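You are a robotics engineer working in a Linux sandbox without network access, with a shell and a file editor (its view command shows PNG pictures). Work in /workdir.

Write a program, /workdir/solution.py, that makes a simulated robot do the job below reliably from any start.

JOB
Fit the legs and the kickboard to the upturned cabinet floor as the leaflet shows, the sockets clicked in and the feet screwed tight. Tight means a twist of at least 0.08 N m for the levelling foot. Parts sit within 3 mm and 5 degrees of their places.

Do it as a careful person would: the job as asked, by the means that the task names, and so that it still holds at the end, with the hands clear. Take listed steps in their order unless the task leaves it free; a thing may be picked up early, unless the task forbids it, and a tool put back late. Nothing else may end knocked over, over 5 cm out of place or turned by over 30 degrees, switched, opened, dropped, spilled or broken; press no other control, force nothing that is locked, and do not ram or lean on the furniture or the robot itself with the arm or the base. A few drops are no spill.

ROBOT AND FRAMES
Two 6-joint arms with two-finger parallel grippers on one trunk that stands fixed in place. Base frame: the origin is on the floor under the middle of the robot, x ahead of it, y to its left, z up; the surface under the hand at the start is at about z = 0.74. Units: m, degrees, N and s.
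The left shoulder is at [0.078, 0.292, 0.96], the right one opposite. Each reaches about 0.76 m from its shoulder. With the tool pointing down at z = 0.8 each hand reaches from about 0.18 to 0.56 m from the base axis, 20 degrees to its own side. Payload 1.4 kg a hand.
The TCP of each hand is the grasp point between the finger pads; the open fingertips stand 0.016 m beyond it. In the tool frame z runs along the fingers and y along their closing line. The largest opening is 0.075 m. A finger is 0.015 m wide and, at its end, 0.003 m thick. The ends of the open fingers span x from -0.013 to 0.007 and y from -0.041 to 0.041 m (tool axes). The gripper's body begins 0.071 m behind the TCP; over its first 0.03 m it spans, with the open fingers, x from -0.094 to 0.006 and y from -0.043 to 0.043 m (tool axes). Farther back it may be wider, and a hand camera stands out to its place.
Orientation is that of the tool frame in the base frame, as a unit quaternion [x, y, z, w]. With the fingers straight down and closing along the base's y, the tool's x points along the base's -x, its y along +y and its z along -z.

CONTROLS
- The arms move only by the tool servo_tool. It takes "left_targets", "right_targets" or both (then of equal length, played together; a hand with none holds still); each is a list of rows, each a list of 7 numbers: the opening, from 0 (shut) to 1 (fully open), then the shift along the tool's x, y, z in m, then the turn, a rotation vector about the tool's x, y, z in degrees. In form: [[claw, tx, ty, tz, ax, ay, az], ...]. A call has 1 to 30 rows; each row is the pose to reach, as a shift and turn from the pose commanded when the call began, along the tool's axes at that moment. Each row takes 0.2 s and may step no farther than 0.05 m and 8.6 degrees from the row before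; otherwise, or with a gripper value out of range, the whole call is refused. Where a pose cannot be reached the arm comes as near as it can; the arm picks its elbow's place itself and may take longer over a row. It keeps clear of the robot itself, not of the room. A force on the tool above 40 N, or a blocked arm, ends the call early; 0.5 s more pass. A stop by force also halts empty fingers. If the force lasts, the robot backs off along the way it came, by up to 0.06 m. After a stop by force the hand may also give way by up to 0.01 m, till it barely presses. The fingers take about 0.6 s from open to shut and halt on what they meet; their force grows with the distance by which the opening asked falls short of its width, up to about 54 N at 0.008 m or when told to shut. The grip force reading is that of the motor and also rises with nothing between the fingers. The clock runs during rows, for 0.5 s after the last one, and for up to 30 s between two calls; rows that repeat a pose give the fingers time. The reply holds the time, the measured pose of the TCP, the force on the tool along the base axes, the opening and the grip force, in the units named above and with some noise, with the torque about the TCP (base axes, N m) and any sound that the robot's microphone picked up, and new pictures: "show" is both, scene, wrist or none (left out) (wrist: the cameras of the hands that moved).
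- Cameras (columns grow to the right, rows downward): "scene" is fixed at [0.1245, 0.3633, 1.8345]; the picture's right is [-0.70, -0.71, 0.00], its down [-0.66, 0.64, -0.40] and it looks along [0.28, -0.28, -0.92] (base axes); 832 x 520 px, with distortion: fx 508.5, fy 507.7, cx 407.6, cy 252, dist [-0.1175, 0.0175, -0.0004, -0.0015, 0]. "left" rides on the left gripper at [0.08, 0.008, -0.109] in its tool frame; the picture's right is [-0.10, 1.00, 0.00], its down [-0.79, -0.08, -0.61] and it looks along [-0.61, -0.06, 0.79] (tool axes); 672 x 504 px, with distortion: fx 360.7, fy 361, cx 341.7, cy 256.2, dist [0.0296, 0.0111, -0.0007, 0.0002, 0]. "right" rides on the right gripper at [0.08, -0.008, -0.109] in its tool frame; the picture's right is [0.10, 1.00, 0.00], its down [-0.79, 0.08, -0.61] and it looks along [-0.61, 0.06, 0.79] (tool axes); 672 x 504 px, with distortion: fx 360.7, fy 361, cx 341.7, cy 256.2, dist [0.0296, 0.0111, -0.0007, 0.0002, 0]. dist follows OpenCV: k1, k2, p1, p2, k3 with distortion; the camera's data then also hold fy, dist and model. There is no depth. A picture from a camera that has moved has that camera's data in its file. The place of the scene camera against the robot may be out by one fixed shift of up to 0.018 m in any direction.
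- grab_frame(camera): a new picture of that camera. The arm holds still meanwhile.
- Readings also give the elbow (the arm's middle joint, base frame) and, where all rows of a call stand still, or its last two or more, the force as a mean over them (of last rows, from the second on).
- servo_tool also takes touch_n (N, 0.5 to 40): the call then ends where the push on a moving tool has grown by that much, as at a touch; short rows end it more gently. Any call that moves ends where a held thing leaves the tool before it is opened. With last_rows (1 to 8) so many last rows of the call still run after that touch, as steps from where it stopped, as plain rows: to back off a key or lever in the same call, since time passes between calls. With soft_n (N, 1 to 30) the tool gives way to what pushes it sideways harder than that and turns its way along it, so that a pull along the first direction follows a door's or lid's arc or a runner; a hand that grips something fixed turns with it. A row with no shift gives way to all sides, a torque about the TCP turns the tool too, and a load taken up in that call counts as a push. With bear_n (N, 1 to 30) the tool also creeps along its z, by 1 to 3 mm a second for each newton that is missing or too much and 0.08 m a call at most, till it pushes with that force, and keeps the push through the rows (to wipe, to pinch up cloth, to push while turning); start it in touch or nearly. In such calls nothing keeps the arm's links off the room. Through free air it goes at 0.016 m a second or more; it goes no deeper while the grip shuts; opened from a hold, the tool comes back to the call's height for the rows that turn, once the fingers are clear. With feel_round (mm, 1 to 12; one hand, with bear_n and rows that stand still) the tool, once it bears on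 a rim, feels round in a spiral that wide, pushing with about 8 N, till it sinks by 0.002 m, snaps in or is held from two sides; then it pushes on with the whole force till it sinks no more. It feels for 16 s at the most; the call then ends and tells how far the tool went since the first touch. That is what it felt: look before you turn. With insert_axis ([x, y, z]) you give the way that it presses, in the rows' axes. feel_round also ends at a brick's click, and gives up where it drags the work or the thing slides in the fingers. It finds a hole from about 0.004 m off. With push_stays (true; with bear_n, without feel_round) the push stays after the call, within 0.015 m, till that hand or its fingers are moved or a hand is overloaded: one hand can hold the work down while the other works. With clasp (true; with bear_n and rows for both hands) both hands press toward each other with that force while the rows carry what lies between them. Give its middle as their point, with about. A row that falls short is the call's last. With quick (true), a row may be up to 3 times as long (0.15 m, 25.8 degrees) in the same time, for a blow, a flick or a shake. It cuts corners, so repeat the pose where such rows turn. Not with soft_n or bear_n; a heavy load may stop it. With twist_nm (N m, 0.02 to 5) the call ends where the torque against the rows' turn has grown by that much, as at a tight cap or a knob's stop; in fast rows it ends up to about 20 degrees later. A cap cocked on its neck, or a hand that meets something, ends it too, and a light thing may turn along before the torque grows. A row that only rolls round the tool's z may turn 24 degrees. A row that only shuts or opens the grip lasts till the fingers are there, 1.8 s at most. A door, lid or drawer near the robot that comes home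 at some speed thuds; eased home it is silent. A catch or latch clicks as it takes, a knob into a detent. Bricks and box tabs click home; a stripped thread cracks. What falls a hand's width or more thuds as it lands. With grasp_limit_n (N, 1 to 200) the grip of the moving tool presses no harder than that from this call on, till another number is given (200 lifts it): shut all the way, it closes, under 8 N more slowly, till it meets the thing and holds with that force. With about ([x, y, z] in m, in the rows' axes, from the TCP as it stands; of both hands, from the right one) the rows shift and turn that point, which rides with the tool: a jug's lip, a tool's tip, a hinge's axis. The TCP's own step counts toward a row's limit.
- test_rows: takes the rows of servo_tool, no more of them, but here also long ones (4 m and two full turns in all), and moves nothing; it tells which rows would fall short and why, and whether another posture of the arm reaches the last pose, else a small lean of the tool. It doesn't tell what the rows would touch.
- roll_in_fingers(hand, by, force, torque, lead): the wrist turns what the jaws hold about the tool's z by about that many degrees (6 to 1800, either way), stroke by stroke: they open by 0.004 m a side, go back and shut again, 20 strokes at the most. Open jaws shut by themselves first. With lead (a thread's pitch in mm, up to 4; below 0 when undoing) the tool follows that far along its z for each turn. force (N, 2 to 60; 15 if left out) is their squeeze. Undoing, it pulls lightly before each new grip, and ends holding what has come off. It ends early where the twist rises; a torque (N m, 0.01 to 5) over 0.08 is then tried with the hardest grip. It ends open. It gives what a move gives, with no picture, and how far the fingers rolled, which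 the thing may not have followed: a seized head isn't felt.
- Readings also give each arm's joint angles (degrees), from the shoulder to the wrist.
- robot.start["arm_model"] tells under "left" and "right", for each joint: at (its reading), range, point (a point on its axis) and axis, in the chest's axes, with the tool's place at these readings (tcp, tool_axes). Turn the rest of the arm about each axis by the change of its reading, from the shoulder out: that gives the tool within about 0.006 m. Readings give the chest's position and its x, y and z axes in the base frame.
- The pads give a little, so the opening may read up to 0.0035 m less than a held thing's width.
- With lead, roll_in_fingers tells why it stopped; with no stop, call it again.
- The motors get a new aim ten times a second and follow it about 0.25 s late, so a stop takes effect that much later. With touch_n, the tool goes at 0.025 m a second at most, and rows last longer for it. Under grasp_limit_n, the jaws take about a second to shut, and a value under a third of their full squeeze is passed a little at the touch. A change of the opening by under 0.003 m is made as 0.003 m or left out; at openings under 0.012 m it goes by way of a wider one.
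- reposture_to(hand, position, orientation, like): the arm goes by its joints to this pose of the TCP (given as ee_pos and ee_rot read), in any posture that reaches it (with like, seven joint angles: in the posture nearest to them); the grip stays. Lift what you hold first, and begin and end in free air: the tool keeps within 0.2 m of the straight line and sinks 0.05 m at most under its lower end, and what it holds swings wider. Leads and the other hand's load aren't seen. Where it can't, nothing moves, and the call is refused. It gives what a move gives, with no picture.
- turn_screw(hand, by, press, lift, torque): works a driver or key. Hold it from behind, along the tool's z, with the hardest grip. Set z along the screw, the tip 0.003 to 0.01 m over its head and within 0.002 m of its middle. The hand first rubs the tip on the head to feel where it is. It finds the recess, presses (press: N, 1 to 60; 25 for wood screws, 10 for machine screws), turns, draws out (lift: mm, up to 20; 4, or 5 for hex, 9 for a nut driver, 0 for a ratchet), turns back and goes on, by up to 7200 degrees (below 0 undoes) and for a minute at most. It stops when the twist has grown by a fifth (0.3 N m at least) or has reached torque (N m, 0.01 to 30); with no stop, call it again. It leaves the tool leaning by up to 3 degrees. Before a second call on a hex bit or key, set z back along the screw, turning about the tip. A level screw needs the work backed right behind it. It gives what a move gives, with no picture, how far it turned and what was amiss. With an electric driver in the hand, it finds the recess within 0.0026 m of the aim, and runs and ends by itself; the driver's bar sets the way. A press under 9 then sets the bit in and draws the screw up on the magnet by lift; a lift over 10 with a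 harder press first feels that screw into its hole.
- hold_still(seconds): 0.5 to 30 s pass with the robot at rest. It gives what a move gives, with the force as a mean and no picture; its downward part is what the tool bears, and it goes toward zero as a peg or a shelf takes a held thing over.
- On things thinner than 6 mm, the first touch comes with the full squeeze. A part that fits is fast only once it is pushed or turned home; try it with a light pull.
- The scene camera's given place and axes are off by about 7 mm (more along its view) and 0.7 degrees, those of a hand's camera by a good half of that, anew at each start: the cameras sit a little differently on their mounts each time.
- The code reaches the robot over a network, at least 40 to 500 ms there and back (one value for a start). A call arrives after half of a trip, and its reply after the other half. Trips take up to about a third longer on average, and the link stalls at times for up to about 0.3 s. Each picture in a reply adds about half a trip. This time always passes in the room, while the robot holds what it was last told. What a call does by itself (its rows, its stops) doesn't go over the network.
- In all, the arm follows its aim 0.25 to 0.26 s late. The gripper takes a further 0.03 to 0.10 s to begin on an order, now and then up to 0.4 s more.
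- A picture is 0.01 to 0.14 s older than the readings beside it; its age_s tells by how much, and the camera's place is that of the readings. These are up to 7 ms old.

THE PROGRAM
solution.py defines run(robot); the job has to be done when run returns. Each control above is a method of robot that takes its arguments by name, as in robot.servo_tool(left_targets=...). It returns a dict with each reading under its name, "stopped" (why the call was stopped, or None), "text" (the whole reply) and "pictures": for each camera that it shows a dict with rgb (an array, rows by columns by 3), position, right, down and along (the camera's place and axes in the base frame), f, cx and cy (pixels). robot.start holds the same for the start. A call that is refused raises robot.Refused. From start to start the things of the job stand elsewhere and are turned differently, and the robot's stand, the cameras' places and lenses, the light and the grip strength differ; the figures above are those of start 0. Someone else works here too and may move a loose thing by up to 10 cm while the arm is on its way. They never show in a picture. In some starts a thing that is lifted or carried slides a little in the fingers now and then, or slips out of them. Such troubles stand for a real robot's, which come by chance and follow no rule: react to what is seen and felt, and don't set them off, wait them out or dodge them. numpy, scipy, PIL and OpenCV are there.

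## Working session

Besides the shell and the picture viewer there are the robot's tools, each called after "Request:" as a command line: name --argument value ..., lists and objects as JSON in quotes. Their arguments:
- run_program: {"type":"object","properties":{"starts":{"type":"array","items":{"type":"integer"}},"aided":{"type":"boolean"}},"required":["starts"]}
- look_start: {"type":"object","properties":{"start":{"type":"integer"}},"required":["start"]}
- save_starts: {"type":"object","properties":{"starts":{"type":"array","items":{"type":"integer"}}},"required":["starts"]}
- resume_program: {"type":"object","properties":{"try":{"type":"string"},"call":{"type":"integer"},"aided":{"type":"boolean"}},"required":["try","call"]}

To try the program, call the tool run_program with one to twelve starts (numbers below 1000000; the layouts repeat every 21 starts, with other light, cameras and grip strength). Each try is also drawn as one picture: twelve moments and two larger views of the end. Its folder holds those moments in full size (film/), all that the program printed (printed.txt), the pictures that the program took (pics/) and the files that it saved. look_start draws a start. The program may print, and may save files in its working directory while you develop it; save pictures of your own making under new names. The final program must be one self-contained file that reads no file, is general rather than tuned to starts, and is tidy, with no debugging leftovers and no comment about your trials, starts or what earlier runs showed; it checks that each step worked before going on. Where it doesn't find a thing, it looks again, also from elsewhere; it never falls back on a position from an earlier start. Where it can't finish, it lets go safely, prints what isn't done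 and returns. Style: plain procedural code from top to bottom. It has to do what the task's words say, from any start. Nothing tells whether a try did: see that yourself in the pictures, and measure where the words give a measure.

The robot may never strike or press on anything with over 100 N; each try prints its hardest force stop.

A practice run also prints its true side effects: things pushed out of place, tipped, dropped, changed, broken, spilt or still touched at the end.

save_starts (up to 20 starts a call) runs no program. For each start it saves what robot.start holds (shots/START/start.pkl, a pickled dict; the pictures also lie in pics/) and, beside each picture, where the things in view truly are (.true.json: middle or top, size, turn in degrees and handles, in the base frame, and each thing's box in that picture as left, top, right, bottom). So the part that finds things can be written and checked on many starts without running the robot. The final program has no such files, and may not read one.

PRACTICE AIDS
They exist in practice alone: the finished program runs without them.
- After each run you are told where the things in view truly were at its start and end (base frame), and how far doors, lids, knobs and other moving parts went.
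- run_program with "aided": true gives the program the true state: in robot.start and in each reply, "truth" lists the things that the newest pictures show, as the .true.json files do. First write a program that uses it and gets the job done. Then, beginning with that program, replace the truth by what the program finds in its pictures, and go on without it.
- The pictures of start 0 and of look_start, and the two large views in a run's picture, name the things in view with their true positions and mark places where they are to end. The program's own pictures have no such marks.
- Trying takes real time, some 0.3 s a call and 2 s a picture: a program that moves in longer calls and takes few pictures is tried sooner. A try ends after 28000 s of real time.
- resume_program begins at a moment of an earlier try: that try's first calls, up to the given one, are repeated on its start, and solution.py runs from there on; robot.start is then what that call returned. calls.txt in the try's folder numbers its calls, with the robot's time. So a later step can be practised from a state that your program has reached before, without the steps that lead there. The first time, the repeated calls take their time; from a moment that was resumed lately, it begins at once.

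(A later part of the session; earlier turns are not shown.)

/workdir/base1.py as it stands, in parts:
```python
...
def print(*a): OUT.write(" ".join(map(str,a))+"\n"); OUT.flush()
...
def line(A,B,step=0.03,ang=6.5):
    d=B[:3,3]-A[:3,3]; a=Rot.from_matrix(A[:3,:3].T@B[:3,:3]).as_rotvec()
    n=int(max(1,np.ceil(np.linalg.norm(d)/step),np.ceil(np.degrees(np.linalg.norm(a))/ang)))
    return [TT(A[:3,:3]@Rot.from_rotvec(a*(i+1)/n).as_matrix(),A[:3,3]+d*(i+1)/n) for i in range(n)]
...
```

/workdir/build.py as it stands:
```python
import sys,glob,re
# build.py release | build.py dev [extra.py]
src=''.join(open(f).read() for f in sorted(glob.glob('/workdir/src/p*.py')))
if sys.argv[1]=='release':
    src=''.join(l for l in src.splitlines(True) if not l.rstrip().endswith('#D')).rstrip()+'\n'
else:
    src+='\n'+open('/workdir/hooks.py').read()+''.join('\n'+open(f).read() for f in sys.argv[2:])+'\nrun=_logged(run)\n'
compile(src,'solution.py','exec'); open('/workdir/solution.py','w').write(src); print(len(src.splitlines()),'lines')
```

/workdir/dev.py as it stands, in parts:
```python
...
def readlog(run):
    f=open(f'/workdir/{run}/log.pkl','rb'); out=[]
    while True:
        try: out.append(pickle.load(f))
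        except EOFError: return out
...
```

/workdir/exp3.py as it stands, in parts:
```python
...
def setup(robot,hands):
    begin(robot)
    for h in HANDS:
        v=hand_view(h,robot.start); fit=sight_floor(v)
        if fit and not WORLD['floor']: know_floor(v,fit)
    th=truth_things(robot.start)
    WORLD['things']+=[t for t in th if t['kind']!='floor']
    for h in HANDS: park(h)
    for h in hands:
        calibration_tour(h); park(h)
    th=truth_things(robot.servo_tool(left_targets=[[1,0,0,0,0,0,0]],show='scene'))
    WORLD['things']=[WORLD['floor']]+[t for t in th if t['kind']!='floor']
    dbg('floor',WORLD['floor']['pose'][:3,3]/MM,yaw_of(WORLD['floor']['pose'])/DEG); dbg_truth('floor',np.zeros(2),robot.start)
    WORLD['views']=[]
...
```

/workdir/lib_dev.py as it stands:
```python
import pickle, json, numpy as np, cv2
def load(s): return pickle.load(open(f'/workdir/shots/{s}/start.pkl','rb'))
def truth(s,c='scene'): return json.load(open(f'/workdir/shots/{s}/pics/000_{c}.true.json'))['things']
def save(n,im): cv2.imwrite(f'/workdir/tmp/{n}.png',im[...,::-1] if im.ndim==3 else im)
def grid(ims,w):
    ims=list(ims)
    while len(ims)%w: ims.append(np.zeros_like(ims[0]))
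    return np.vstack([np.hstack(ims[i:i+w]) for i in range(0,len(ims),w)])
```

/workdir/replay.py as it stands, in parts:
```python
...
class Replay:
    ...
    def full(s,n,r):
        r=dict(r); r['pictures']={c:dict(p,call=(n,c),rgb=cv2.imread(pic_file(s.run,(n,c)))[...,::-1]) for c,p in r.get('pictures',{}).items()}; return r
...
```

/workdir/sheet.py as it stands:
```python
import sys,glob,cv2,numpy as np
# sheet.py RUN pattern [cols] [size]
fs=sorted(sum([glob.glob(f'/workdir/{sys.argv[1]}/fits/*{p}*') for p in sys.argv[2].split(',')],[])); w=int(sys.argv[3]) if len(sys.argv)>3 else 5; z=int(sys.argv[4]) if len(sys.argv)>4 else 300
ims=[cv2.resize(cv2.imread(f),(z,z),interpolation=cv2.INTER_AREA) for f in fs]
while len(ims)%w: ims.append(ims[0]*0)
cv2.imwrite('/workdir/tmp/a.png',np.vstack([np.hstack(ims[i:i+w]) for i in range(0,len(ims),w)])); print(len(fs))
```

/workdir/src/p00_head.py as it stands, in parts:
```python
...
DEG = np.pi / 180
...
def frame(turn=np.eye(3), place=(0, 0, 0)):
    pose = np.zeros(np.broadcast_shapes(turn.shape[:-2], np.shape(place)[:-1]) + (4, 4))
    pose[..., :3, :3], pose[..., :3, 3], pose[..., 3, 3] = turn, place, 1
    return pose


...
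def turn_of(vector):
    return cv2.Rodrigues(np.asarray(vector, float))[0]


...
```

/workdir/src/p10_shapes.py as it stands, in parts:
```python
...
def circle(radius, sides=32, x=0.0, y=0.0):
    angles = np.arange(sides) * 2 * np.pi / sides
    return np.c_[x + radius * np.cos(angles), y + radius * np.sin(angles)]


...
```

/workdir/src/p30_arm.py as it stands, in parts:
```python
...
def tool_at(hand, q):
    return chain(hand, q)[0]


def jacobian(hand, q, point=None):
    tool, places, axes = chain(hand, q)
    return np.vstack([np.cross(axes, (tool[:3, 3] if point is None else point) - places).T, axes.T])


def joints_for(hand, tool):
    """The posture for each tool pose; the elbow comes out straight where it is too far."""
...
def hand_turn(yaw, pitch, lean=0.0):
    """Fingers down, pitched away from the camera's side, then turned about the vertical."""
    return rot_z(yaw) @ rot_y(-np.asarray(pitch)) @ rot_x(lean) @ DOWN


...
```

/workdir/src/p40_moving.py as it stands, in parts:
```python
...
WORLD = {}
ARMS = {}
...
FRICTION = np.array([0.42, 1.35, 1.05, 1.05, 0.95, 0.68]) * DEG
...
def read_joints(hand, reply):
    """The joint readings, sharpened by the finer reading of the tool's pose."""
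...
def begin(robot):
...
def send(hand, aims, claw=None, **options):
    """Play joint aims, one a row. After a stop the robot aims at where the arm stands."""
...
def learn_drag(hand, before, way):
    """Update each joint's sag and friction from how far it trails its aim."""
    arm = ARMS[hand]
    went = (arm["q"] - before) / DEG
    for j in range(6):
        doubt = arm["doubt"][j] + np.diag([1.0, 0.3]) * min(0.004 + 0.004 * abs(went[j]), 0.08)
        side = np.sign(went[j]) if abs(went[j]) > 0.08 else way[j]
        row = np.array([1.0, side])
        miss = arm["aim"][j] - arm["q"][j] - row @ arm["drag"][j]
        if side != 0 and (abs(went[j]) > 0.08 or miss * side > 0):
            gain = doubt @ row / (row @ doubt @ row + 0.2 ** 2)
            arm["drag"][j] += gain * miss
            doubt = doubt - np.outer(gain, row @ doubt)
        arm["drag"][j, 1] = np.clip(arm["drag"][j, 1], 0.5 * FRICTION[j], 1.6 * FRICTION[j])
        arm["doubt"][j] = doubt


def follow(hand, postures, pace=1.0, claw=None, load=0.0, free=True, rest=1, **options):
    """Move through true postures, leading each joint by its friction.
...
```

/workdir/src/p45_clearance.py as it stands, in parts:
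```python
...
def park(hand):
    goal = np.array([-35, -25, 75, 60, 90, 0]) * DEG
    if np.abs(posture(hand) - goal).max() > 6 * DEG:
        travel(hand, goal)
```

```bash
cd /workdir; grep -v '^  [ F]*[A-Za-z~^]*[(=]' runs/014_start0/out.txt | grep -v '^  ' | cut -c1-170; grep -v '^  ' runs/014_start12/out.txt | cut -c1-170 | sed -n 3,45p; python3 sheet.py "runs/014_start*" _m_ 6 280; python3 - <<'E'
from dev import *
for l in readlog('runs/014_start12')[::-1]:
    if l[0]=='call' and 'truth' in l[4]:
        print([t for t in l[4]['truth'] if t['name']=='leaflet']); break
E
```

```text
41 103s floor [317.94  48.06 756.  ] -93.22
41 103s    truth floor [0.317, 0.049, 0.748] [0.74, 0.756] yaw -93 tilt 0
41 103s PLAN socket 2 left 0.02 [-35.02  18.09 136.75  16.62  97.89  36.26]
43 110s fit m socket 0.93 139 d [ 1.8 -1.9  2.   0.   0.   0.1] sd [0.1 0.3 0.2 0.6 0.4 0.2] at [281.8 445.1 742. ] 91.1 0.1
44 112s at grasp l tcp [282.5 444.7 775.7] err [ 0.7 -0.4 -0.8 -0.2 -0.5 -0.1] lag [-0.6  1.   0.6 -0.8  0.7 -0.8] F [ 0.5 -0.7  3.2] T [-0.11, 0.06, 0.07] o 65 0
45 114s shut l tcp [282.6 445.1 775.5] err [ 0.8  0.  -1.1 -0.2 -0.5 -0.1] lag [-0.5  0.9  0.6 -0.7  0.7 -0.8] F [ 0.2 -2.1  4. ] T [0.03, -0.03, 0.01] o 42.1 54
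48 121s fit floor holes 0.99 188 d [-0.4 -0.2  0.1  0.  -0.1 -0.1] sd [0.1 0.  0.2 0.  0.1 0. ] at [375.9 159.8 756.1] -93.4 0.1
48 121s fit m socket 0.93 153 d [ 0.8 -0.8 -0.6 -0.2 -0.5  0.5] sd [0.2 0.1 0.1 0.3 0.4 0.2] at [374.5 162.2 769.4] -2.6 0.9
50 122s ! grab_frame {'taken': ''}
50 122s fit floor holes 0.99 178 d [ 0.4  0.1  0.2 -0.  -0.1  0.2] sd [0.1 0.  0.2 0.  0.1 0. ] at [376.4 159.9 756.2] -93.2 0.1
50 122s fit m socket 0.92 150 d [ 0.1 -0.  -0.1 -0.1 -0.1  0. ] sd [0.2 0.1 0.1 0.3 0.4 0.2] at [377.2 163.5 761.4] -2.3 0.5
54 127s lined up err -1 -0.4 12.3 0 0.1 -0.2 lag 0.2 -0.6 -0.5 -0.6 -0.4 -0.2 F -1 0 -1 T 0.03 0.07 0.04
55 129s lower 3 0 err 0.5 -0.5 8.1 -0.1 -0.2 -0.6 lag -0.2 1.8 1.1 -1.9 -0.3 0.3 F -0 -1 6 T 0.1 0.07 -0.1
56 131s lower -0 5 err 0.1 -0.5 5.6 -0.1 -0.3 -0.6 lag -0.2 3.2 1.2 -1.7 0.4 0.8 F -2 0 12 T 0.04 0.1 -0.22
57 133s lower -0 10 err -0.4 -0.4 4.2 -0.1 -0.2 -0.7 lag -0.3 4.2 2.2 -1.4 0.5 0.8 F -1 0 17 T 0.02 0.03 -0.19
58 133s ! servo_tool {'heard': 'snap'}
58 135s lower -0 16 err -0.6 -0.4 -0.2 -0 0.1 -0.7 lag -0.3 4.8 2.8 -0.8 0.6 0.7 F -1 -1 19 T 0.04 0.04 -0.22
59 136s lower 0 0 err 0.7 -0.8 1.2 -0.2 -0.2 -0.7 lag -0.2 0.6 0.5 -0.7 0.4 0.8 F -0 -1 5 T -0.01 -0.12 -0.21
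60 138s open l tcp [376.5 159.9 781.4] err [-0.1  0.1 -0.1  0.   0.   0. ] lag [-0.2  0.6  0.5 -0.7  0.4  0.8] F [ 0.5 -0.5  2.1] T [0.03, 0.06, -0.04] o 65.1 0
61 140s    truth socket [0.376, 0.161, 0.765] [0.746, 0.785] yaw -3 tilt 1
61 140s fit m socket 0.92 141 d [0.7 0.  0.6 0.7 0.3 0.4] sd [0.2 0.1 0.2 0.3 0.4 0.2] at [377.8 159.1 748. ] -3.4 0.5
61 140s PLAN socket 3 left 0.02 [ -0.88  22.65 129.82  26.5   78.2  -78.64]
64 150s fit m socket 0.95 139 d [ 2.1 -1.5  1.7  0.   0.  -0.4] sd [0.1 0.3 0.2 0.5 0.3 0.2] at [350.1 310.5 741.7] 149.6 0.0
69 156s at grasp l tcp [350.5 310.1 774.2] err [ 0.4 -0.5 -2.1  0.   0.1 -0.1] lag [-0.2 -1.4 -0.8  0.8 -0.6 -0.3] F [-1.2 -1.  -3.1] T [0.08, -0.03, 0.04] o 65.1 0
70 158s shut l tcp [350.6 310.1 774.4] err [ 0.5 -0.4 -1.8 -0.1  0.1 -0. ] lag [-0.2 -1.4 -0.7  0.7 -0.5 -0.3] F [-0.2 -1.  -0.7] T [0.09, -0.04, 0.02] o 44.9 53.5
73 166s fit floor holes 0.97 177 d [-0.6  0.3 -0.3  0.   0.1 -0.3] sd [0.1 0.1 0.1 0.1 0.1 0.1] at [362.9 -69.5 755.7] -93.5 0.1
73 166s fit m socket 0.90 133 d [-0.  -0.   0.3  0.1 -0.5  0.2] sd [0.1 0.2 0.1 0.4 0.3 0.2] at [353.5 -75.1 768.8] 175.8 0.8
75 168s ! grab_frame {'taken': ''}
75 168s fit floor holes 0.95 170 d [ 0.3  0.7 -1.1  0.   0.1  0.1] sd [0.1 0.1 0.1 0.1 0.1 0.1] at [363.2 -68.9 754.9] -93.4 0.1
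75 168s fit m socket 0.84 117 d [ 0.1  0.1 -0.1  0.3 -0.1  0.1] sd [0.1 0.2 0.2 0.5 0.3 0.2] at [364.4 -71.6 764.8] 176.7 0.7
77 170s lined up err 0.1 -0.4 12.2 -0.2 -0.2 0.1 lag -0.3 1.5 -0.6 0.4 0.9 0.5 F -5 5 2 T -0.08 0.02 -0.07
78 172s lower 3 0 err -0.4 0.7 9.4 0 -0 0.2 lag -0.3 2.1 0.7 -1.8 0.6 -0.4 F -1 0 4 T 0.07 0.05 0.06
79 174s lower -0 5 err -0.6 1.1 5.6 0.2 0.1 0.1 lag -0.2 3.6 1.7 -1.9 0.5 -0.4 F -3 1 9 T 0.09 0.06 0.03
80 176s lower -0 10 err -1 1.4 3.7 0.3 0 0.1 lag -0.2 5.1 2.4 -1.5 0 -0.5 F -2 2 15 T 0.08 0.03 0.05
81 176s ! servo_tool {'heard': 'snap'}
81 178s lower -0 16 err -1.2 1.7 -0.9 0.4 0.2 0.1 lag -0.2 5.9 3.1 -0.9 0.2 -0.5 F -1 -1 18 T 0.27 -0.21 0.05
82 180s lower 0 0 err 1.7 1.6 2 0.1 -0.1 0.4 lag -0.1 -0.9 0.4 -1 -0 -0.4 F 1 -3 1 T 0.1 -0.19 0.1
83 181s open l tcp [365.5 -68.  779.3] err [-0.  -0.4 -0.  -0.  -0.1 -0.1] lag [-0.1 -0.9  0.4 -0.9 -0.  -0.3] F [ 2.6 -3.5 -0.1] T [0.06, 0.05, 0.03] o 65 0.1
84 183s    truth socket [0.363, -0.069, 0.765] [0.746, 0.784] yaw 177 tilt 0
84 183s fit m socket 0.92 151 d [-0.4 -1.9  0.8 -0.5  0.4 -0.3] sd [0.1 0.2 0.2 0.4 0.4 0.2] at [364.4 -69.2 747.6] 176.7 0.6
84 183s PLAN leg 2 left 0.02 [  2.45  46.62  80.12  43.9   84.38 -27.02]
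86 190s fit m leg 0.82 205 d [ 1.4 -1.6 -1.1 -0.1  0.  -0.4] sd [0.1 0.1 0.2 0.1 0.1 1. ] at [509.4 282.4 738.9] 169.6 0.1
91 196s at grasp l tcp [509.2 282.5 803.5] err [-0.2  0.1 -3.5  0.1  0.2 -0. ] lag [-0.1 -1.2 -0.2  0.5 -0.4  0.4] F [ 2.  -0.5 -1.8] T [0.01, -0.05, 0.03] o 51.9 0
92 198s shut l tcp [509.3 282.5 803.7] err [-0.2  0.1 -3.3  0.1  0.2 -0. ] lag [-0.1 -1.1 -0.2  0.5 -0.4  0.4] F [ 1.1 -0.4 -0.4] T [0.07, -0.06, -0.02] o 30.9 54
94 203s fit floor holes 0.84 244 d [-0.7 -2.3 -0.4 -0.4 -0.8 -0.7] sd [0.2 0.1 0.3 0.1 0.1 0. ] at [376.  158.5 755.6] -94.0 0.9
94 203s fit m leg 0.49 85 d [ 1.8 -0.6  2.  -0.3 -3.   0.6] sd [0.4 0.3 0.2 0.3 0.2 4.5] at [370.4 155.7 795.8] 176.6 1.9
Traceback (most recent call last):
RuntimeError: the leg isn't in the fingers as it was
cpu 13 s
39 98s PLAN socket 2 left 0.02 [-24.11  43.39  92.85  32.14  90.17  -0.14]
41 105s fit m socket 0.93 136 d [-10.9  -1.7   1.4   0.1   0.   -0.4] sd [0.3 0.1 0.2 0.4 0.6 0.2] at [433.1 469.3 741.4] -134.4 0.1
46 112s at grasp l tcp [436.7 469.8 776.7] err [ 3.5  0.5  0.9 -0.1 -0.8  0.1] lag [ 0.3  0.7  1.3  2.   0.9 -0.9] F [3.  1.6 3.1] T [-0.12, -0.35, 0.07] o 65 0.2
47 114s shut l tcp [433.6 468.4 775.6] err [ 0.4 -0.9 -0.3 -0.4 -0.2 -0.1] lag [ 0.3  0.7  1.   1.7  0.9 -0.7] F [1.7 1.  2.4] T [-0.05, -0.17, 0.03] o 41.6 52
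49 120s fit floor holes 1.00 221 d [-0.1  0.3 -0.  -0.  -0.1  0. ] sd [0.1 0.  0.2 0.  0.1 0. ] at [418.8 145.5 756. ] -91.2 0.1
49 120s fit m socket 0.85 135 d [-0.2 -0.4  0.2 -0.2 -0.4  1.2] sd [0.2 0.1 0.2 0.3 0.4 0.2] at [414.2 141.  766.6] 179.8 0.3
51 121s ! grab_frame {'taken': ''}
51 121s fit floor holes 1.00 203 d [ 0.5  1.6 -0.3  0.  -0.1  0.2] sd [0.1 0.1 0.2 0.  0.1 0. ] at [419.3 147.2 755.7] -91.0 0.1
51 121s fit m socket 0.93 148 d [-0. -0.  0. -0.  0.  0.] sd [0.2 0.1 0.2 0.3 0.4 0.2] at [423.1 151.4 760.5] 179.5 0.5
55 126s lined up err 1.4 1.5 12.3 0 -0.1 0.1 lag 0.8 -0.8 1.3 -0.6 -0.2 0.5 F 7 -0 2 T -0.04 0.05 0.01
56 128s lower 3 0 err 1.2 1.8 10.9 0.2 -0.1 0.1 lag 0.6 2 1.3 -2.5 -0.3 0.3 F 1 1 9 T -0.18 0.01 0
57 130s lower -0 5 err 0.8 1.9 9.5 0.1 0.1 0.1 lag 0.7 3.6 2.3 -2.9 -0.3 0.3 F 0 2 14 T -0.11 0.28 0
58 133s lower -0 10 err 0.5 1.9 8.7 0.1 0.1 0.1 lag 0.7 4.8 3.5 -2.6 -0.2 0.3 F 1 2 19 T -0.27 0.35 -0.03
59 135s lower -0 16 err 0.1 1.7 7.6 0.1 0.3 0 lag 0.7 6.2 3.8 -2.4 -0 0.3 F -0 3 24 T -0.3 0.27 0
60 137s lower -0 22 err -3 3 4 0.3 0.8 0.1 lag 0.7 7.5 4.3 -2.1 0.1 0.3 F -1 3 29 T -0.36 0.22 0.01
61 139s lower -0 28 err -4.7 3.8 0.4 0.4 1.2 0.1 lag 0.7 8.6 5.7 -1.8 0.3 0.3 F 3 1 33 T -0.12 0.35 0
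62 140s lower -0 34 err -5 3.6 -0.2 0.5 1.3 0 lag 0.7 9.6 6 -1.3 0.5 0.2 F 2 1 37 T -0.18 0.28 0.03
63 142s lower 0 0 err 1.4 1.7 11 0 -0.2 0.2 lag 0.7 0.6 1.3 -2.4 0.2 0.2 F 4 1 7 T -0.11 0.26 -0.08
64 144s open l tcp [419.3 145.  788.3] err [-1.7 -4.1 -2.4  0.1 -0.5 -0.7] lag [ 0.2  0.7  0.6 -1.3  0.   0.2] F [1.6 0.5 2.8] T [0.04, 0.09, -0.03] o 64.7 0.7
65 146s    truth socket [0.434, 0.151, 0.775] [0.756, 0.794] yaw 179 tilt 0
65 146s fit m socket 0.85 133 d [ 1.2  0.5  1.8  0.2 -0.3 -0.1] sd [0.2 0.1 0.2 0.4 0.5 0.2] at [421.9 149.4 758.5] 179.0 0.7
65 146s PLAN socket 3 left 0.02 [   0.17   44.49   90.53   49.14   78.6  -108.2 ]
67 152s fit m socket 0.92 135 d [-11.3  -1.8   1.5   0.    0.   -0.1] sd [0.2 0.3 0.2 0.5 0.4 0.2] at [466.7 304.2 741.5] -152.1 0.0
69 156s at grasp l tcp [465.6 303.8 776.5] err [-1.1 -0.4  0.5  0.3 -0.2 -0.5] lag [-0.3  1.5 -0.6 -0.1 -1.2  0.6] F [-4.7 -0.4  1.3] T [0.1, 0.0, -0.07] o 64.5 0
70 157s shut l tcp [465.3 303.7 776.4] err [-1.4 -0.6  0.3  0.3 -0.1 -0.3] lag [-0.3  1.5 -0.6 -0.1 -1.1  0.4] F [-5.8 -0.4  2.2] T [0.09, 0.0, -0.04] o 45 51.5
73 165s fit floor holes 0.96 175 d [-0.8 -4.  -0.1 -0.2  0.2 -0.5] sd [0.1 0.1 0.1 0.1 0.1 0.1] at [414.4 -86.8 755.9] -91.5 0.3
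73 165s fit m socket 0.89 143 d [-0.2  0.2 -0.3  0.4 -0.1  0.4] sd [0.2 0.2 0.1 0.4 0.3 0.2] at [405.7 -88.9 766. ] -91.8 0.9
75 166s ! grab_frame {'taken': ''}
75 166s fit floor holes 0.95 175 d [ 0.5  1.  -0.  -0.1 -0.   0.3] sd [0.1 0.1 0.1 0.1 0.1 0.1] at [414.9 -85.8 756. ] -91.3 0.1
75 166s fit m socket 0.86 139 d [ 0.  -0.1 -0.  -0.3 -0.  -0. ] sd [0.2 0.2 0.2 0.4 0.4 0.2] at [416.6 -88.3 760. ] -91.2 1.1
79 171s lined up err -0 -0.1 12.1 -0.2 0.1 0.1 lag 0.3 -1.8 0.3 -0.6 0.7 0.2 F 10 -10 -0 T 0.04 0.11 0.02
80 173s lower 3 0 err -0.9 0.3 6.7 0 0.3 0.1 lag 0.1 0.7 1.1 -1.6 1.1 0 F -3 3 3 T -0.13 0.02 0.02
81 175s lower -0 5 err -1.3 1 3.4 0 0.2 0.1 lag 0.1 3.8 1.1 -1.1 1.1 0 F -4 4 9 T -0.09 0.08 0.05
82 177s lower -0 10 err -0.9 1.2 1.2 0.1 0.3 0.2 lag 0.2 5.1 2.4 -1 1.1 -0.1 F 2 -2 14 T 0.11 0.13 0
83 177s ! servo_tool {'heard': 'snap'}
83 178s lower -0 16 err -1.5 0.7 -3.3 0.1 0.4 0.2 lag 0.1 7 3.1 -0.2 1.1 -0.7 F -1 0 18 T 0.25 0.29 0.01
84 180s lower 0 0 err 1.2 0.8 2.7 -0.4 -0.2 0.3 lag 0.3 0 -2.1 1.4 1 -0.6 F 5 -6 -1 T 0 0.06 0.1
85 182s open l tcp [416.9 -85.  784.3] err [-0.   0.5  0.5  0.  -0.  -0.1] lag [ 0.3  0.2 -2.4  1.5  1.  -0.5] F [-3.3  3.2 -1.5] T [-0.05, -0.01, 0.06] o 65 0.2
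Traceback (most recent call last):
KeyError: 'leaflet'
cpu 10 s
17
[{'name': 'leaflet', 'centre': [0.813, -0.205, 0.873], 'size': [0.42, 0.193, 0.265], 'yaw': -89.0, 'tilt': 0, 'foot_top_z': [0.74, 1.005]}]
```

View /workdir/tmp/a.png

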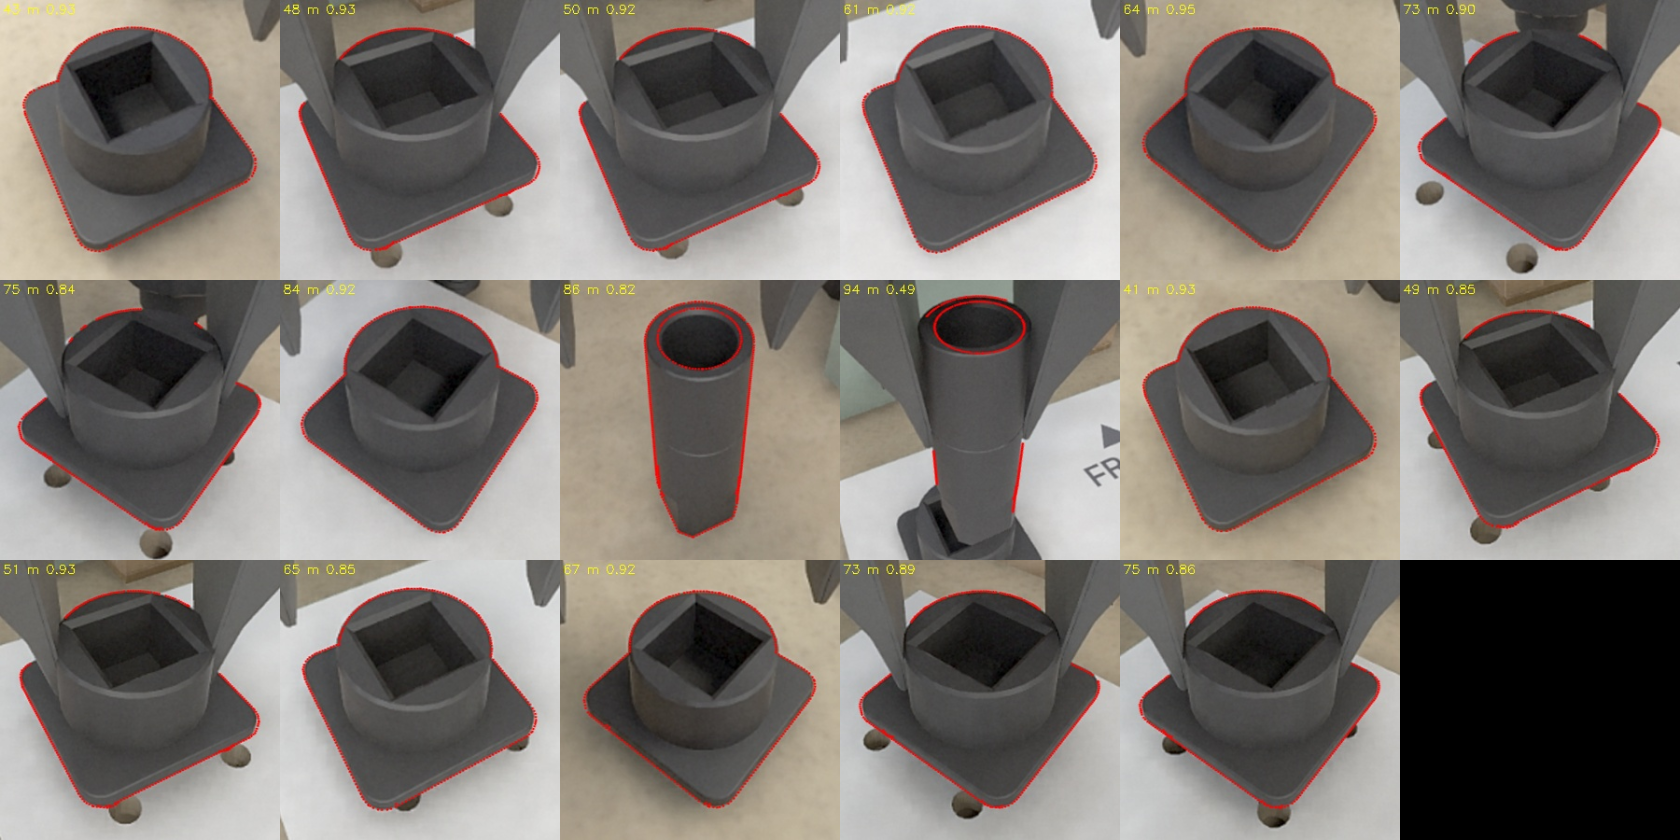

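```bash
cd /workdir; cat > exp4.py <<'E'
import pickle
def run(robot):
    begin(robot); h='left'; D=[]
    park('right')
    q0=joints_for(h,frame(hand_turn(-.5,.25),(.40,.16,.93)))
    follow(h,q0); 
    def go(tag,aims):
        send(h,np.array(aims)); D.append((tag,np.array(aims),ARMS[h]['q'].copy(),WORLD['reply']['clock']))
    c=q0+3*DEG; go('pre',[q0+1.5*DEG,c,c])
    for step,n in ((-.25,20),(.25,20),(-.1,36),(.5,10)):
        for i in range(n): c=c+step*DEG; go('stair%g'%step,[c])
    for i in range(6): go('hold',[c]*5)
    rng=np.random.default_rng(0)
    for name,hold,amps in (('d2',2,np.linspace(1.6,.6,11)),('d1',1,np.linspace(2.4,.8,24)),('d3',3,np.linspace(1.4,.7,8))):
        for i in range(8):
            c=q0+rng.normal(0,.7*DEG,6); sg=rng.choice([-1,1],6)
            go(name,[c+a*(-1)**k*sg*FRICTION for k,a in enumerate(amps) for _ in range(hold)]+[c,c])
    for i in range(16):
        sg=rng.choice([-1,1],6); c=q0+rng.normal(0,.7*DEG,6)
        go('back',[(ARMS[h]['aim']+c-sg*2.5*FRICTION)/2,c-sg*2.5*FRICTION,c-sg*2.5*FRICTION]); go('slow',list(np.linspace(c-sg*.5*FRICTION,c+sg*FRICTION,6))+[c+sg*FRICTION])
    pickle.dump(D,open('D.pkl','wb'))
E
python3 build.py dev exp4.py
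```

```text
1496 lines
```

Request:
run_program --starts '[12]'

```text
start 12: the program ran to its end; ended at 87 s after 97 calls; force stops 0; side effects: none; picture: runs/015_start12/film.png
truly, at the start (base frame, m): cabinet floor middle [0.377, 0.032, 0.748], turned -91.0 degrees; cabinet leg middle [0.675, 0.424, 0.787], turned -146.0 degrees; cabinet leg middle [0.533, 0.434, 0.787], turned 42.0 degrees; cabinet leg middle [0.678, 0.089, 0.787], turned 88.0 degrees; cabinet leg middle [0.63, 0.321, 0.787], turned -114.0 degrees; plinth clip middle [0.342, -0.19, 0.748], turned -173.0 degrees; plinth clip middle [0.315, -0.308, 0.748], turned 65.0 degrees; green kickboard middle [0.559, 0.03, 0.803], turned -90.0 degrees; leg socket middle [0.355, 0.29, 0.759], turned 36.0 degrees; levelling foot middle [0.593, -0.263, 0.772], turned 76.0 degrees; leg socket middle [0.281, 0.501, 0.759], turned 40.0 degrees; levelling foot middle [0.25, -0.19, 0.772], turned 86.0 degrees; leg socket middle [0.478, 0.306, 0.759], turned -152.0 degrees; levelling foot middle [0.635, -0.124, 0.772], turned -67.0 degrees; leg socket middle [0.444, 0.471, 0.759], turned -134.0 degrees; levelling foot middle [0.411, -0.397, 0.772], turned -2.0 degrees
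truly, at the end (base frame, m): cabinet floor middle [0.377, 0.032, 0.748], turned -91.0 degrees; cabinet leg middle [0.675, 0.424, 0.787], turned -146.0 degrees; cabinet leg middle [0.533, 0.434, 0.787], turned 42.0 degrees; cabinet leg middle [0.678, 0.089, 0.787], turned 88.0 degrees; cabinet leg middle [0.63, 0.321, 0.787], turned -114.0 degrees; plinth clip middle [0.342, -0.19, 0.748], turned -173.0 degrees; plinth clip middle [0.315, -0.308, 0.748], turned 65.0 degrees; green kickboard middle [0.559, 0.03, 0.803], turned -90.0 degrees; leg socket middle [0.355, 0.29, 0.759], turned 36.0 degrees; leg socket middle [0.281, 0.501, 0.759], turned 40.0 degrees; levelling foot middle [0.25, -0.19, 0.772], turned 86.0 degrees; leg socket middle [0.478, 0.306, 0.759], turned -152.0 degrees; leg socket middle [0.444, 0.471, 0.759], turned -134.0 degrees; levelling foot middle [0.411, -0.397, 0.772], turned -2.0 degrees
CRASH 13, in f
    r=getattr(s.r,name)(**k); _N[0]+=1
           ~~~~~~~~~~~~^^
Refused: row 3 steps farther than a row can; nothing moved
```

```bash
cd /workdir; cat > an14.py <<'E'
from dev import *
import matplotlib; matplotlib.use('Agg'); import matplotlib.pyplot as P
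L=[l for l in readlog('runs/015_start12') if l[0]=='call' and 'left_targets' in l[3]]; h='left'
C=tool_at(h,read_joints(h,load(12))); A=[];Q=[]
for l in L:
    r=l[3]['left_targets'][-1]; C=C@frame(turn_of(np.array(r[4:])*DEG),r[1:4]); A.append(joints_for(h,C)); Q.append(read_joints(h,l[4]))
A=np.array(A[1:])/DEG; Q=np.array(Q[1:])/DEG
f,ax=P.subplots(2,3,figsize=(15,8))
for j,a in enumerate(ax.flat): a.plot(A[:,j],Q[:,j],'.-'); a.set_title('J%d'%(j+1)); a.grid(); a.set_aspect('equal')
P.tight_layout(); P.savefig('tmp/a.png',dpi=90)
E
python3 an14.py
```

```text
Traceback (most recent call last):
  File "/workdir/an14.py", line 2, in <module>
    import matplotlib; matplotlib.use('Agg'); import matplotlib.pyplot as P
    ^^^^^^^^^^^^^^^^^
ModuleNotFoundError: No module named 'matplotlib'
```

View /workdir/tmp/a.png

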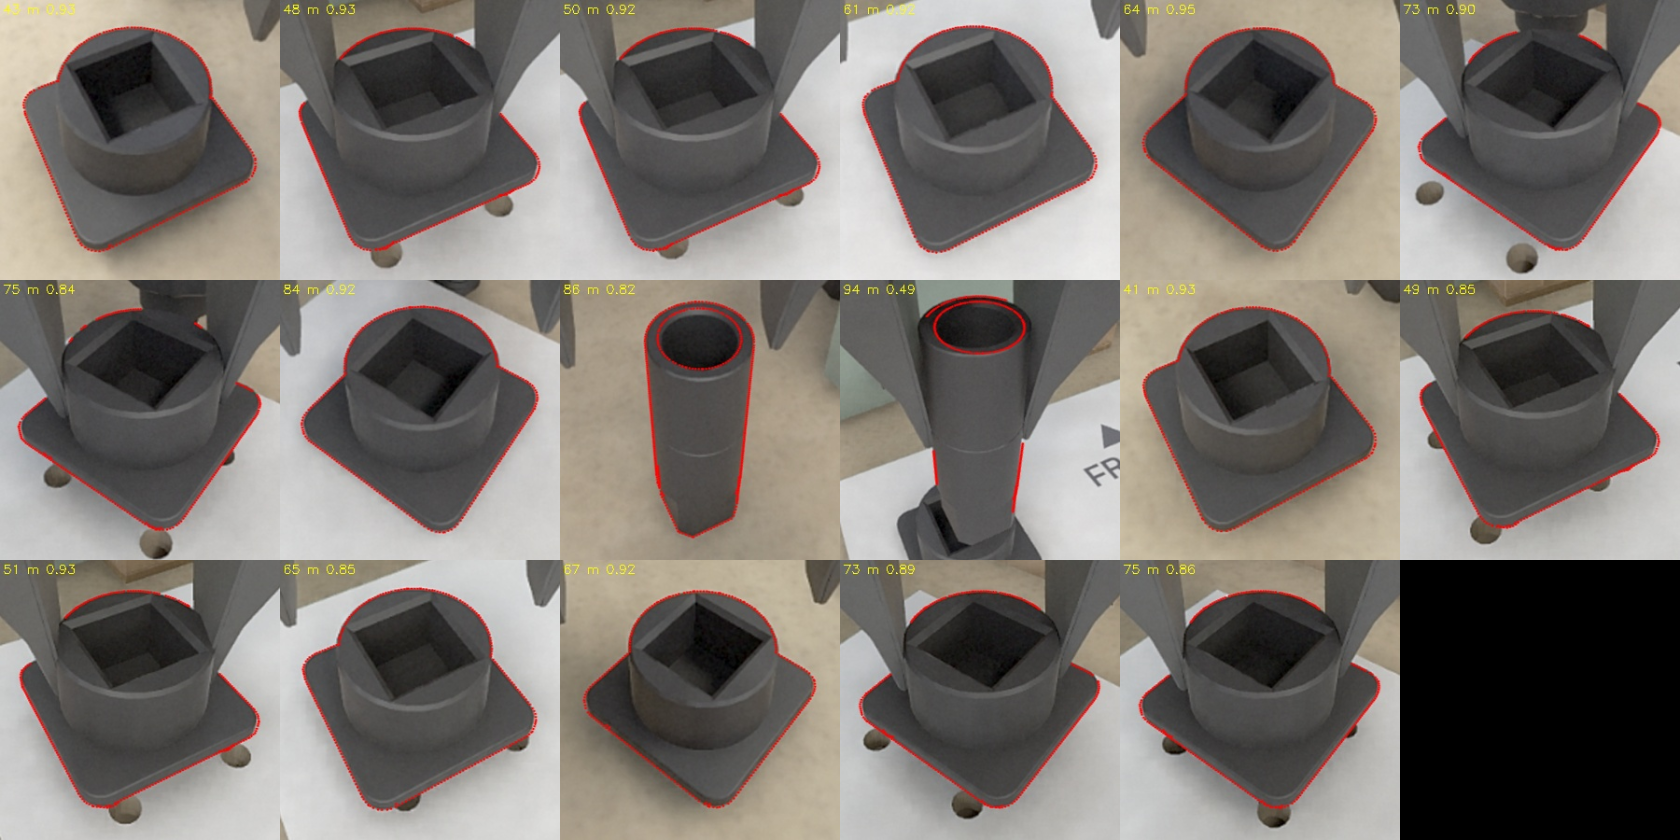

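```bash
cd /workdir; python3 - <<'E'
s=open('an14.py').read()
s=s.replace("import matplotlib; matplotlib.use('Agg'); import matplotlib.pyplot as P\n","")
s=s[:s.index("f,ax=")]+'''ims=[]
for j in range(6):
    im=np.full((400,400,3),255,np.uint8); o=A[0,j]-5.5; f=lambda a,q:(int((a-o)*62),int(400-(q-o)*62))
    for k in range(7): cv2.line(im,f(o+k,o),f(o+k,o+7),(220,)*3); cv2.line(im,f(o,o+k),f(o+7,o+k),(220,)*3)
    cv2.line(im,f(o,o),f(o+7,o+7),(180,)*3)
    for i in range(1,len(A)):
        c=(255,0,0) if i<=20 else (0,0,255) if i<=40 else (0,150,0) if i<=76 else (0,0,0)
        cv2.line(im,f(A[i-1,j],Q[i-1,j]),f(A[i,j],Q[i,j]),c,1,cv2.LINE_AA); cv2.circle(im,f(A[i,j],Q[i,j]),2,c,-1)
    cv2.putText(im,'J%d'%(j+1),(10,20),0,.6,(0,0,0)); ims.append(im)
save('a',grid(ims,3))
'''
open('an14.py','w').write(s)
E
rm tmp/a.png; python3 an14.py
```

```text
(no output)
```

View /workdir/tmp/a.png

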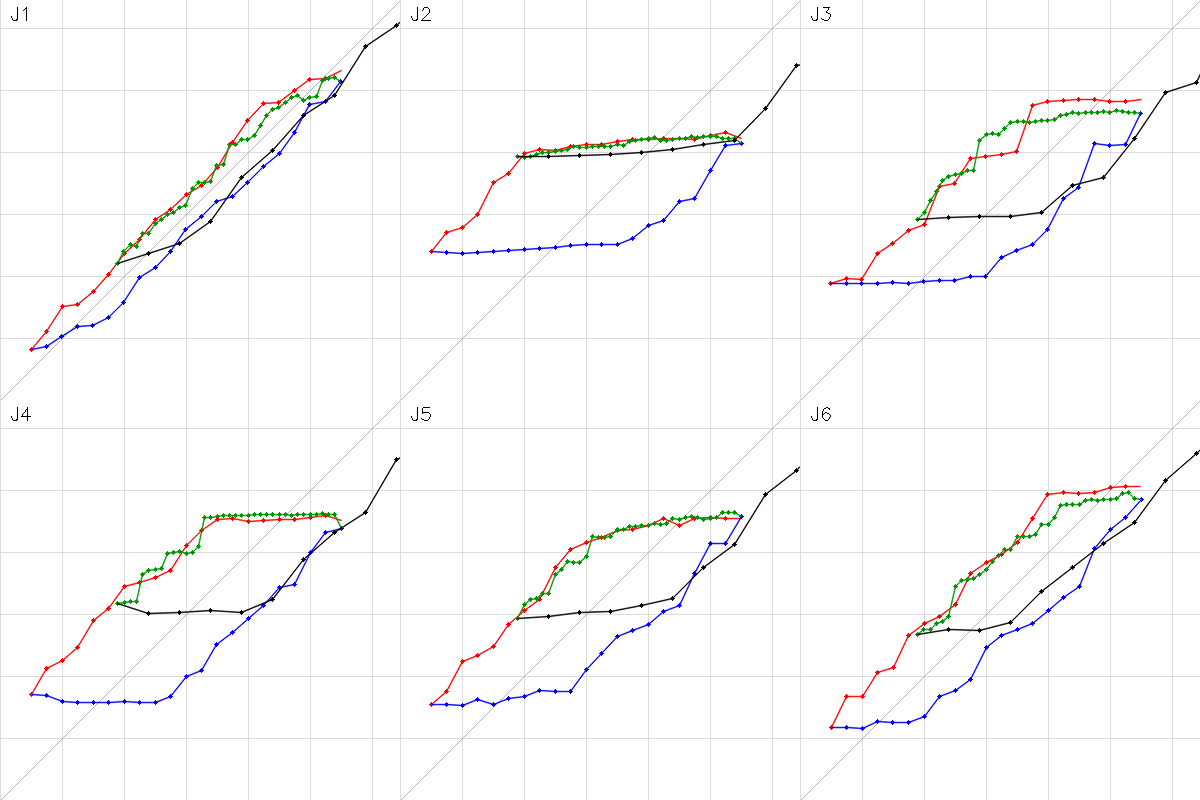

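```bash
cd /workdir; cat > exp4.py <<'E'
import pickle
def run(robot):
    begin(robot); h='left'; D=[]
    park('right')
    q0=joints_for(h,frame(hand_turn(-.5,.25),(.40,.16,.93)))
    follow(h,q0); 
    def go(tag,aims,**k):
        send(h,np.array(aims),**k); D.append((tag,np.array(aims),ARMS[h]['q'].copy(),WORLD['reply']['clock'])); pickle.dump(D,open('D.pkl','wb'))
    rng=np.random.default_rng(0); sg=np.array([1,1,-1,1,1,1]); Q=dict(quick=True)
    for name,n,back in (('step',1,1.),('r3',3,1.),('r8',8,1.),('r8long',8,2.5),('r16',16,1.)):
        for i in range(10):
            c=q0+rng.normal(0,.25*DEG,6); b=c-sg*(FRICTION+back*DEG)
            go(name,[b,b,b]+list(np.linspace(c+sg*(FRICTION-back*DEG),c+sg*FRICTION,n+1)[1:])+[c+sg*FRICTION],**Q)
    for name,hold,amps in (('d2',2,np.linspace(1.7,.6,12)),('d1',1,np.linspace(2.6,.8,26)),('d1flat',1,np.r_[np.full(18,1.9),np.linspace(1.8,.8,8)])):
        for i in range(10):
            c=q0+rng.normal(0,.5*DEG,6)
            go(name,[c+a*(-1)**k*sg*FRICTION for k,a in enumerate(amps) for _ in range(hold)]+[c,c],**Q)
    for f in (.5,-.5,.75,-.75,.9,-.9):
        go('pre',[ARMS[h]['q']]*2); go('creep%g'%f,[ARMS[h]['q']+f*FRICTION]*28)
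E
python3 build.py dev exp4.py; cat > an14.py <<'E'
from dev import *
import sys
D=pickle.load(open(sys.argv[1]+'/D.pkl','rb'))
for tag in dict.fromkeys(d[0] for d in D):
    I=[i for i,d in enumerate(D) if d[0]==tag]
    if tag.startswith('creep'): i=I[0]; print(tag,(D[i][2]-D[i-1][2])/DEG); continue
    if tag=='pre': continue
    E=np.array([D[i][1][-1]-D[i][2] for i in I]); J=jacobian('left',D[I[0]][2])
    print(tag,'lag',E.mean(0)/DEG,'sd',E.std(0,ddof=1)/DEG,'tcp sd',(E@J.T).std(0,ddof=1)[:3]*1000)
E
```

```text
1494 lines
```

Request:
run_program --starts '[12]'

```text
start 12: the program ran to its end; ended at 374 s after 95 calls; force stops 0; side effects: none; picture: runs/016_start12/film.png
truly, at the start (base frame, m): cabinet floor middle [0.377, 0.032, 0.748], turned -91.0 degrees; cabinet leg middle [0.675, 0.424, 0.787], turned -146.0 degrees; cabinet leg middle [0.533, 0.434, 0.787], turned 42.0 degrees; cabinet leg middle [0.678, 0.089, 0.787], turned 88.0 degrees; cabinet leg middle [0.63, 0.321, 0.787], turned -114.0 degrees; plinth clip middle [0.342, -0.19, 0.748], turned -173.0 degrees; plinth clip middle [0.315, -0.308, 0.748], turned 65.0 degrees; green kickboard middle [0.559, 0.03, 0.803], turned -90.0 degrees; leg socket middle [0.355, 0.29, 0.759], turned 36.0 degrees; levelling foot middle [0.593, -0.263, 0.772], turned 76.0 degrees; leg socket middle [0.281, 0.501, 0.759], turned 40.0 degrees; levelling foot middle [0.25, -0.19, 0.772], turned 86.0 degrees; leg socket middle [0.478, 0.306, 0.759], turned -152.0 degrees; levelling foot middle [0.635, -0.124, 0.772], turned -67.0 degrees; leg socket middle [0.444, 0.471, 0.759], turned -134.0 degrees; levelling foot middle [0.411, -0.397, 0.772], turned -2.0 degrees
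truly, at the end (base frame, m): cabinet floor middle [0.377, 0.032, 0.748], turned -91.0 degrees; cabinet leg middle [0.675, 0.424, 0.787], turned -146.0 degrees; cabinet leg middle [0.533, 0.434, 0.787], turned 42.0 degrees; cabinet leg middle [0.678, 0.089, 0.787], turned 88.0 degrees; cabinet leg middle [0.63, 0.321, 0.787], turned -114.0 degrees; plinth clip middle [0.342, -0.19, 0.748], turned -173.0 degrees; plinth clip middle [0.315, -0.308, 0.748], turned 65.0 degrees; green kickboard middle [0.559, 0.03, 0.803], turned -90.0 degrees; leg socket middle [0.355, 0.29, 0.759], turned 36.0 degrees; leg socket middle [0.281, 0.501, 0.759], turned 40.0 degrees; levelling foot middle [0.25, -0.19, 0.772], turned 86.0 degrees; leg socket middle [0.478, 0.306, 0.759], turned -152.0 degrees; leg socket middle [0.444, 0.471, 0.759], turned -134.0 degrees; levelling foot middle [0.411, -0.397, 0.772], turned -2.0 degrees
```

```bash
cd /workdir; python3 an14.py runs/016_start12
```

```text
step lag [ 0.29  1.27 -1.3   1.24  0.98  0.78] sd [0.09 0.11 0.17 0.13 0.13 0.16] tcp sd [0.57 0.42 0.57]
r3 lag [ 0.45  1.3  -1.33  1.1   1.14  0.79] sd [0.07 0.17 0.24 0.16 0.07 0.1 ] tcp sd [0.41 0.43 0.58]
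r8 lag [ 0.4   1.34 -1.43  1.21  1.04  0.82] sd [0.13 0.11 0.13 0.12 0.18 0.12] tcp sd [0.39 0.54 0.6 ]
r8long lag [ 0.41  1.33 -1.39  1.21  1.08  0.82] sd [0.07 0.14 0.18 0.19 0.07 0.14] tcp sd [0.23 0.57 0.46]
r16 lag [ 0.43  1.33 -1.4   1.22  1.07  0.8 ] sd [0.13 0.15 0.19 0.17 0.17 0.16] tcp sd [0.5  0.47 0.53]
d2 lag [ 0.05 -0.31 -0.31  0.04 -0.06  0.03] sd [0.09 0.16 0.15 0.09 0.05 0.08] tcp sd [0.77 0.44 0.97]
d1 lag [ 0.02 -0.47 -0.22  0.   -0.12  0.05] sd [0.11 0.19 0.14 0.09 0.11 0.09] tcp sd [0.64 0.65 1.39]
d1flat lag [-0.   -0.26 -0.2   0.01 -0.11  0.05] sd [0.08 0.33 0.17 0.14 0.27 0.18] tcp sd [0.85 0.93 2.06]
creep0.5 [ 0.1   0.07  0.11 -0.02  0.07  0.  ]
creep-0.5 [-0.13 -0.06 -0.14  0.02 -0.09 -0.08]
creep0.75 [ 0.18  0.08  0.16 -0.    0.12  0.11]
creep-0.75 [-0.26 -0.1  -0.12 -0.01 -0.17 -0.09]
creep0.9 [0.25 0.12 0.19 0.   0.16 0.11]
creep-0.9 [-0.22 -0.12 -0.13 -0.01 -0.1  -0.1 ]
```

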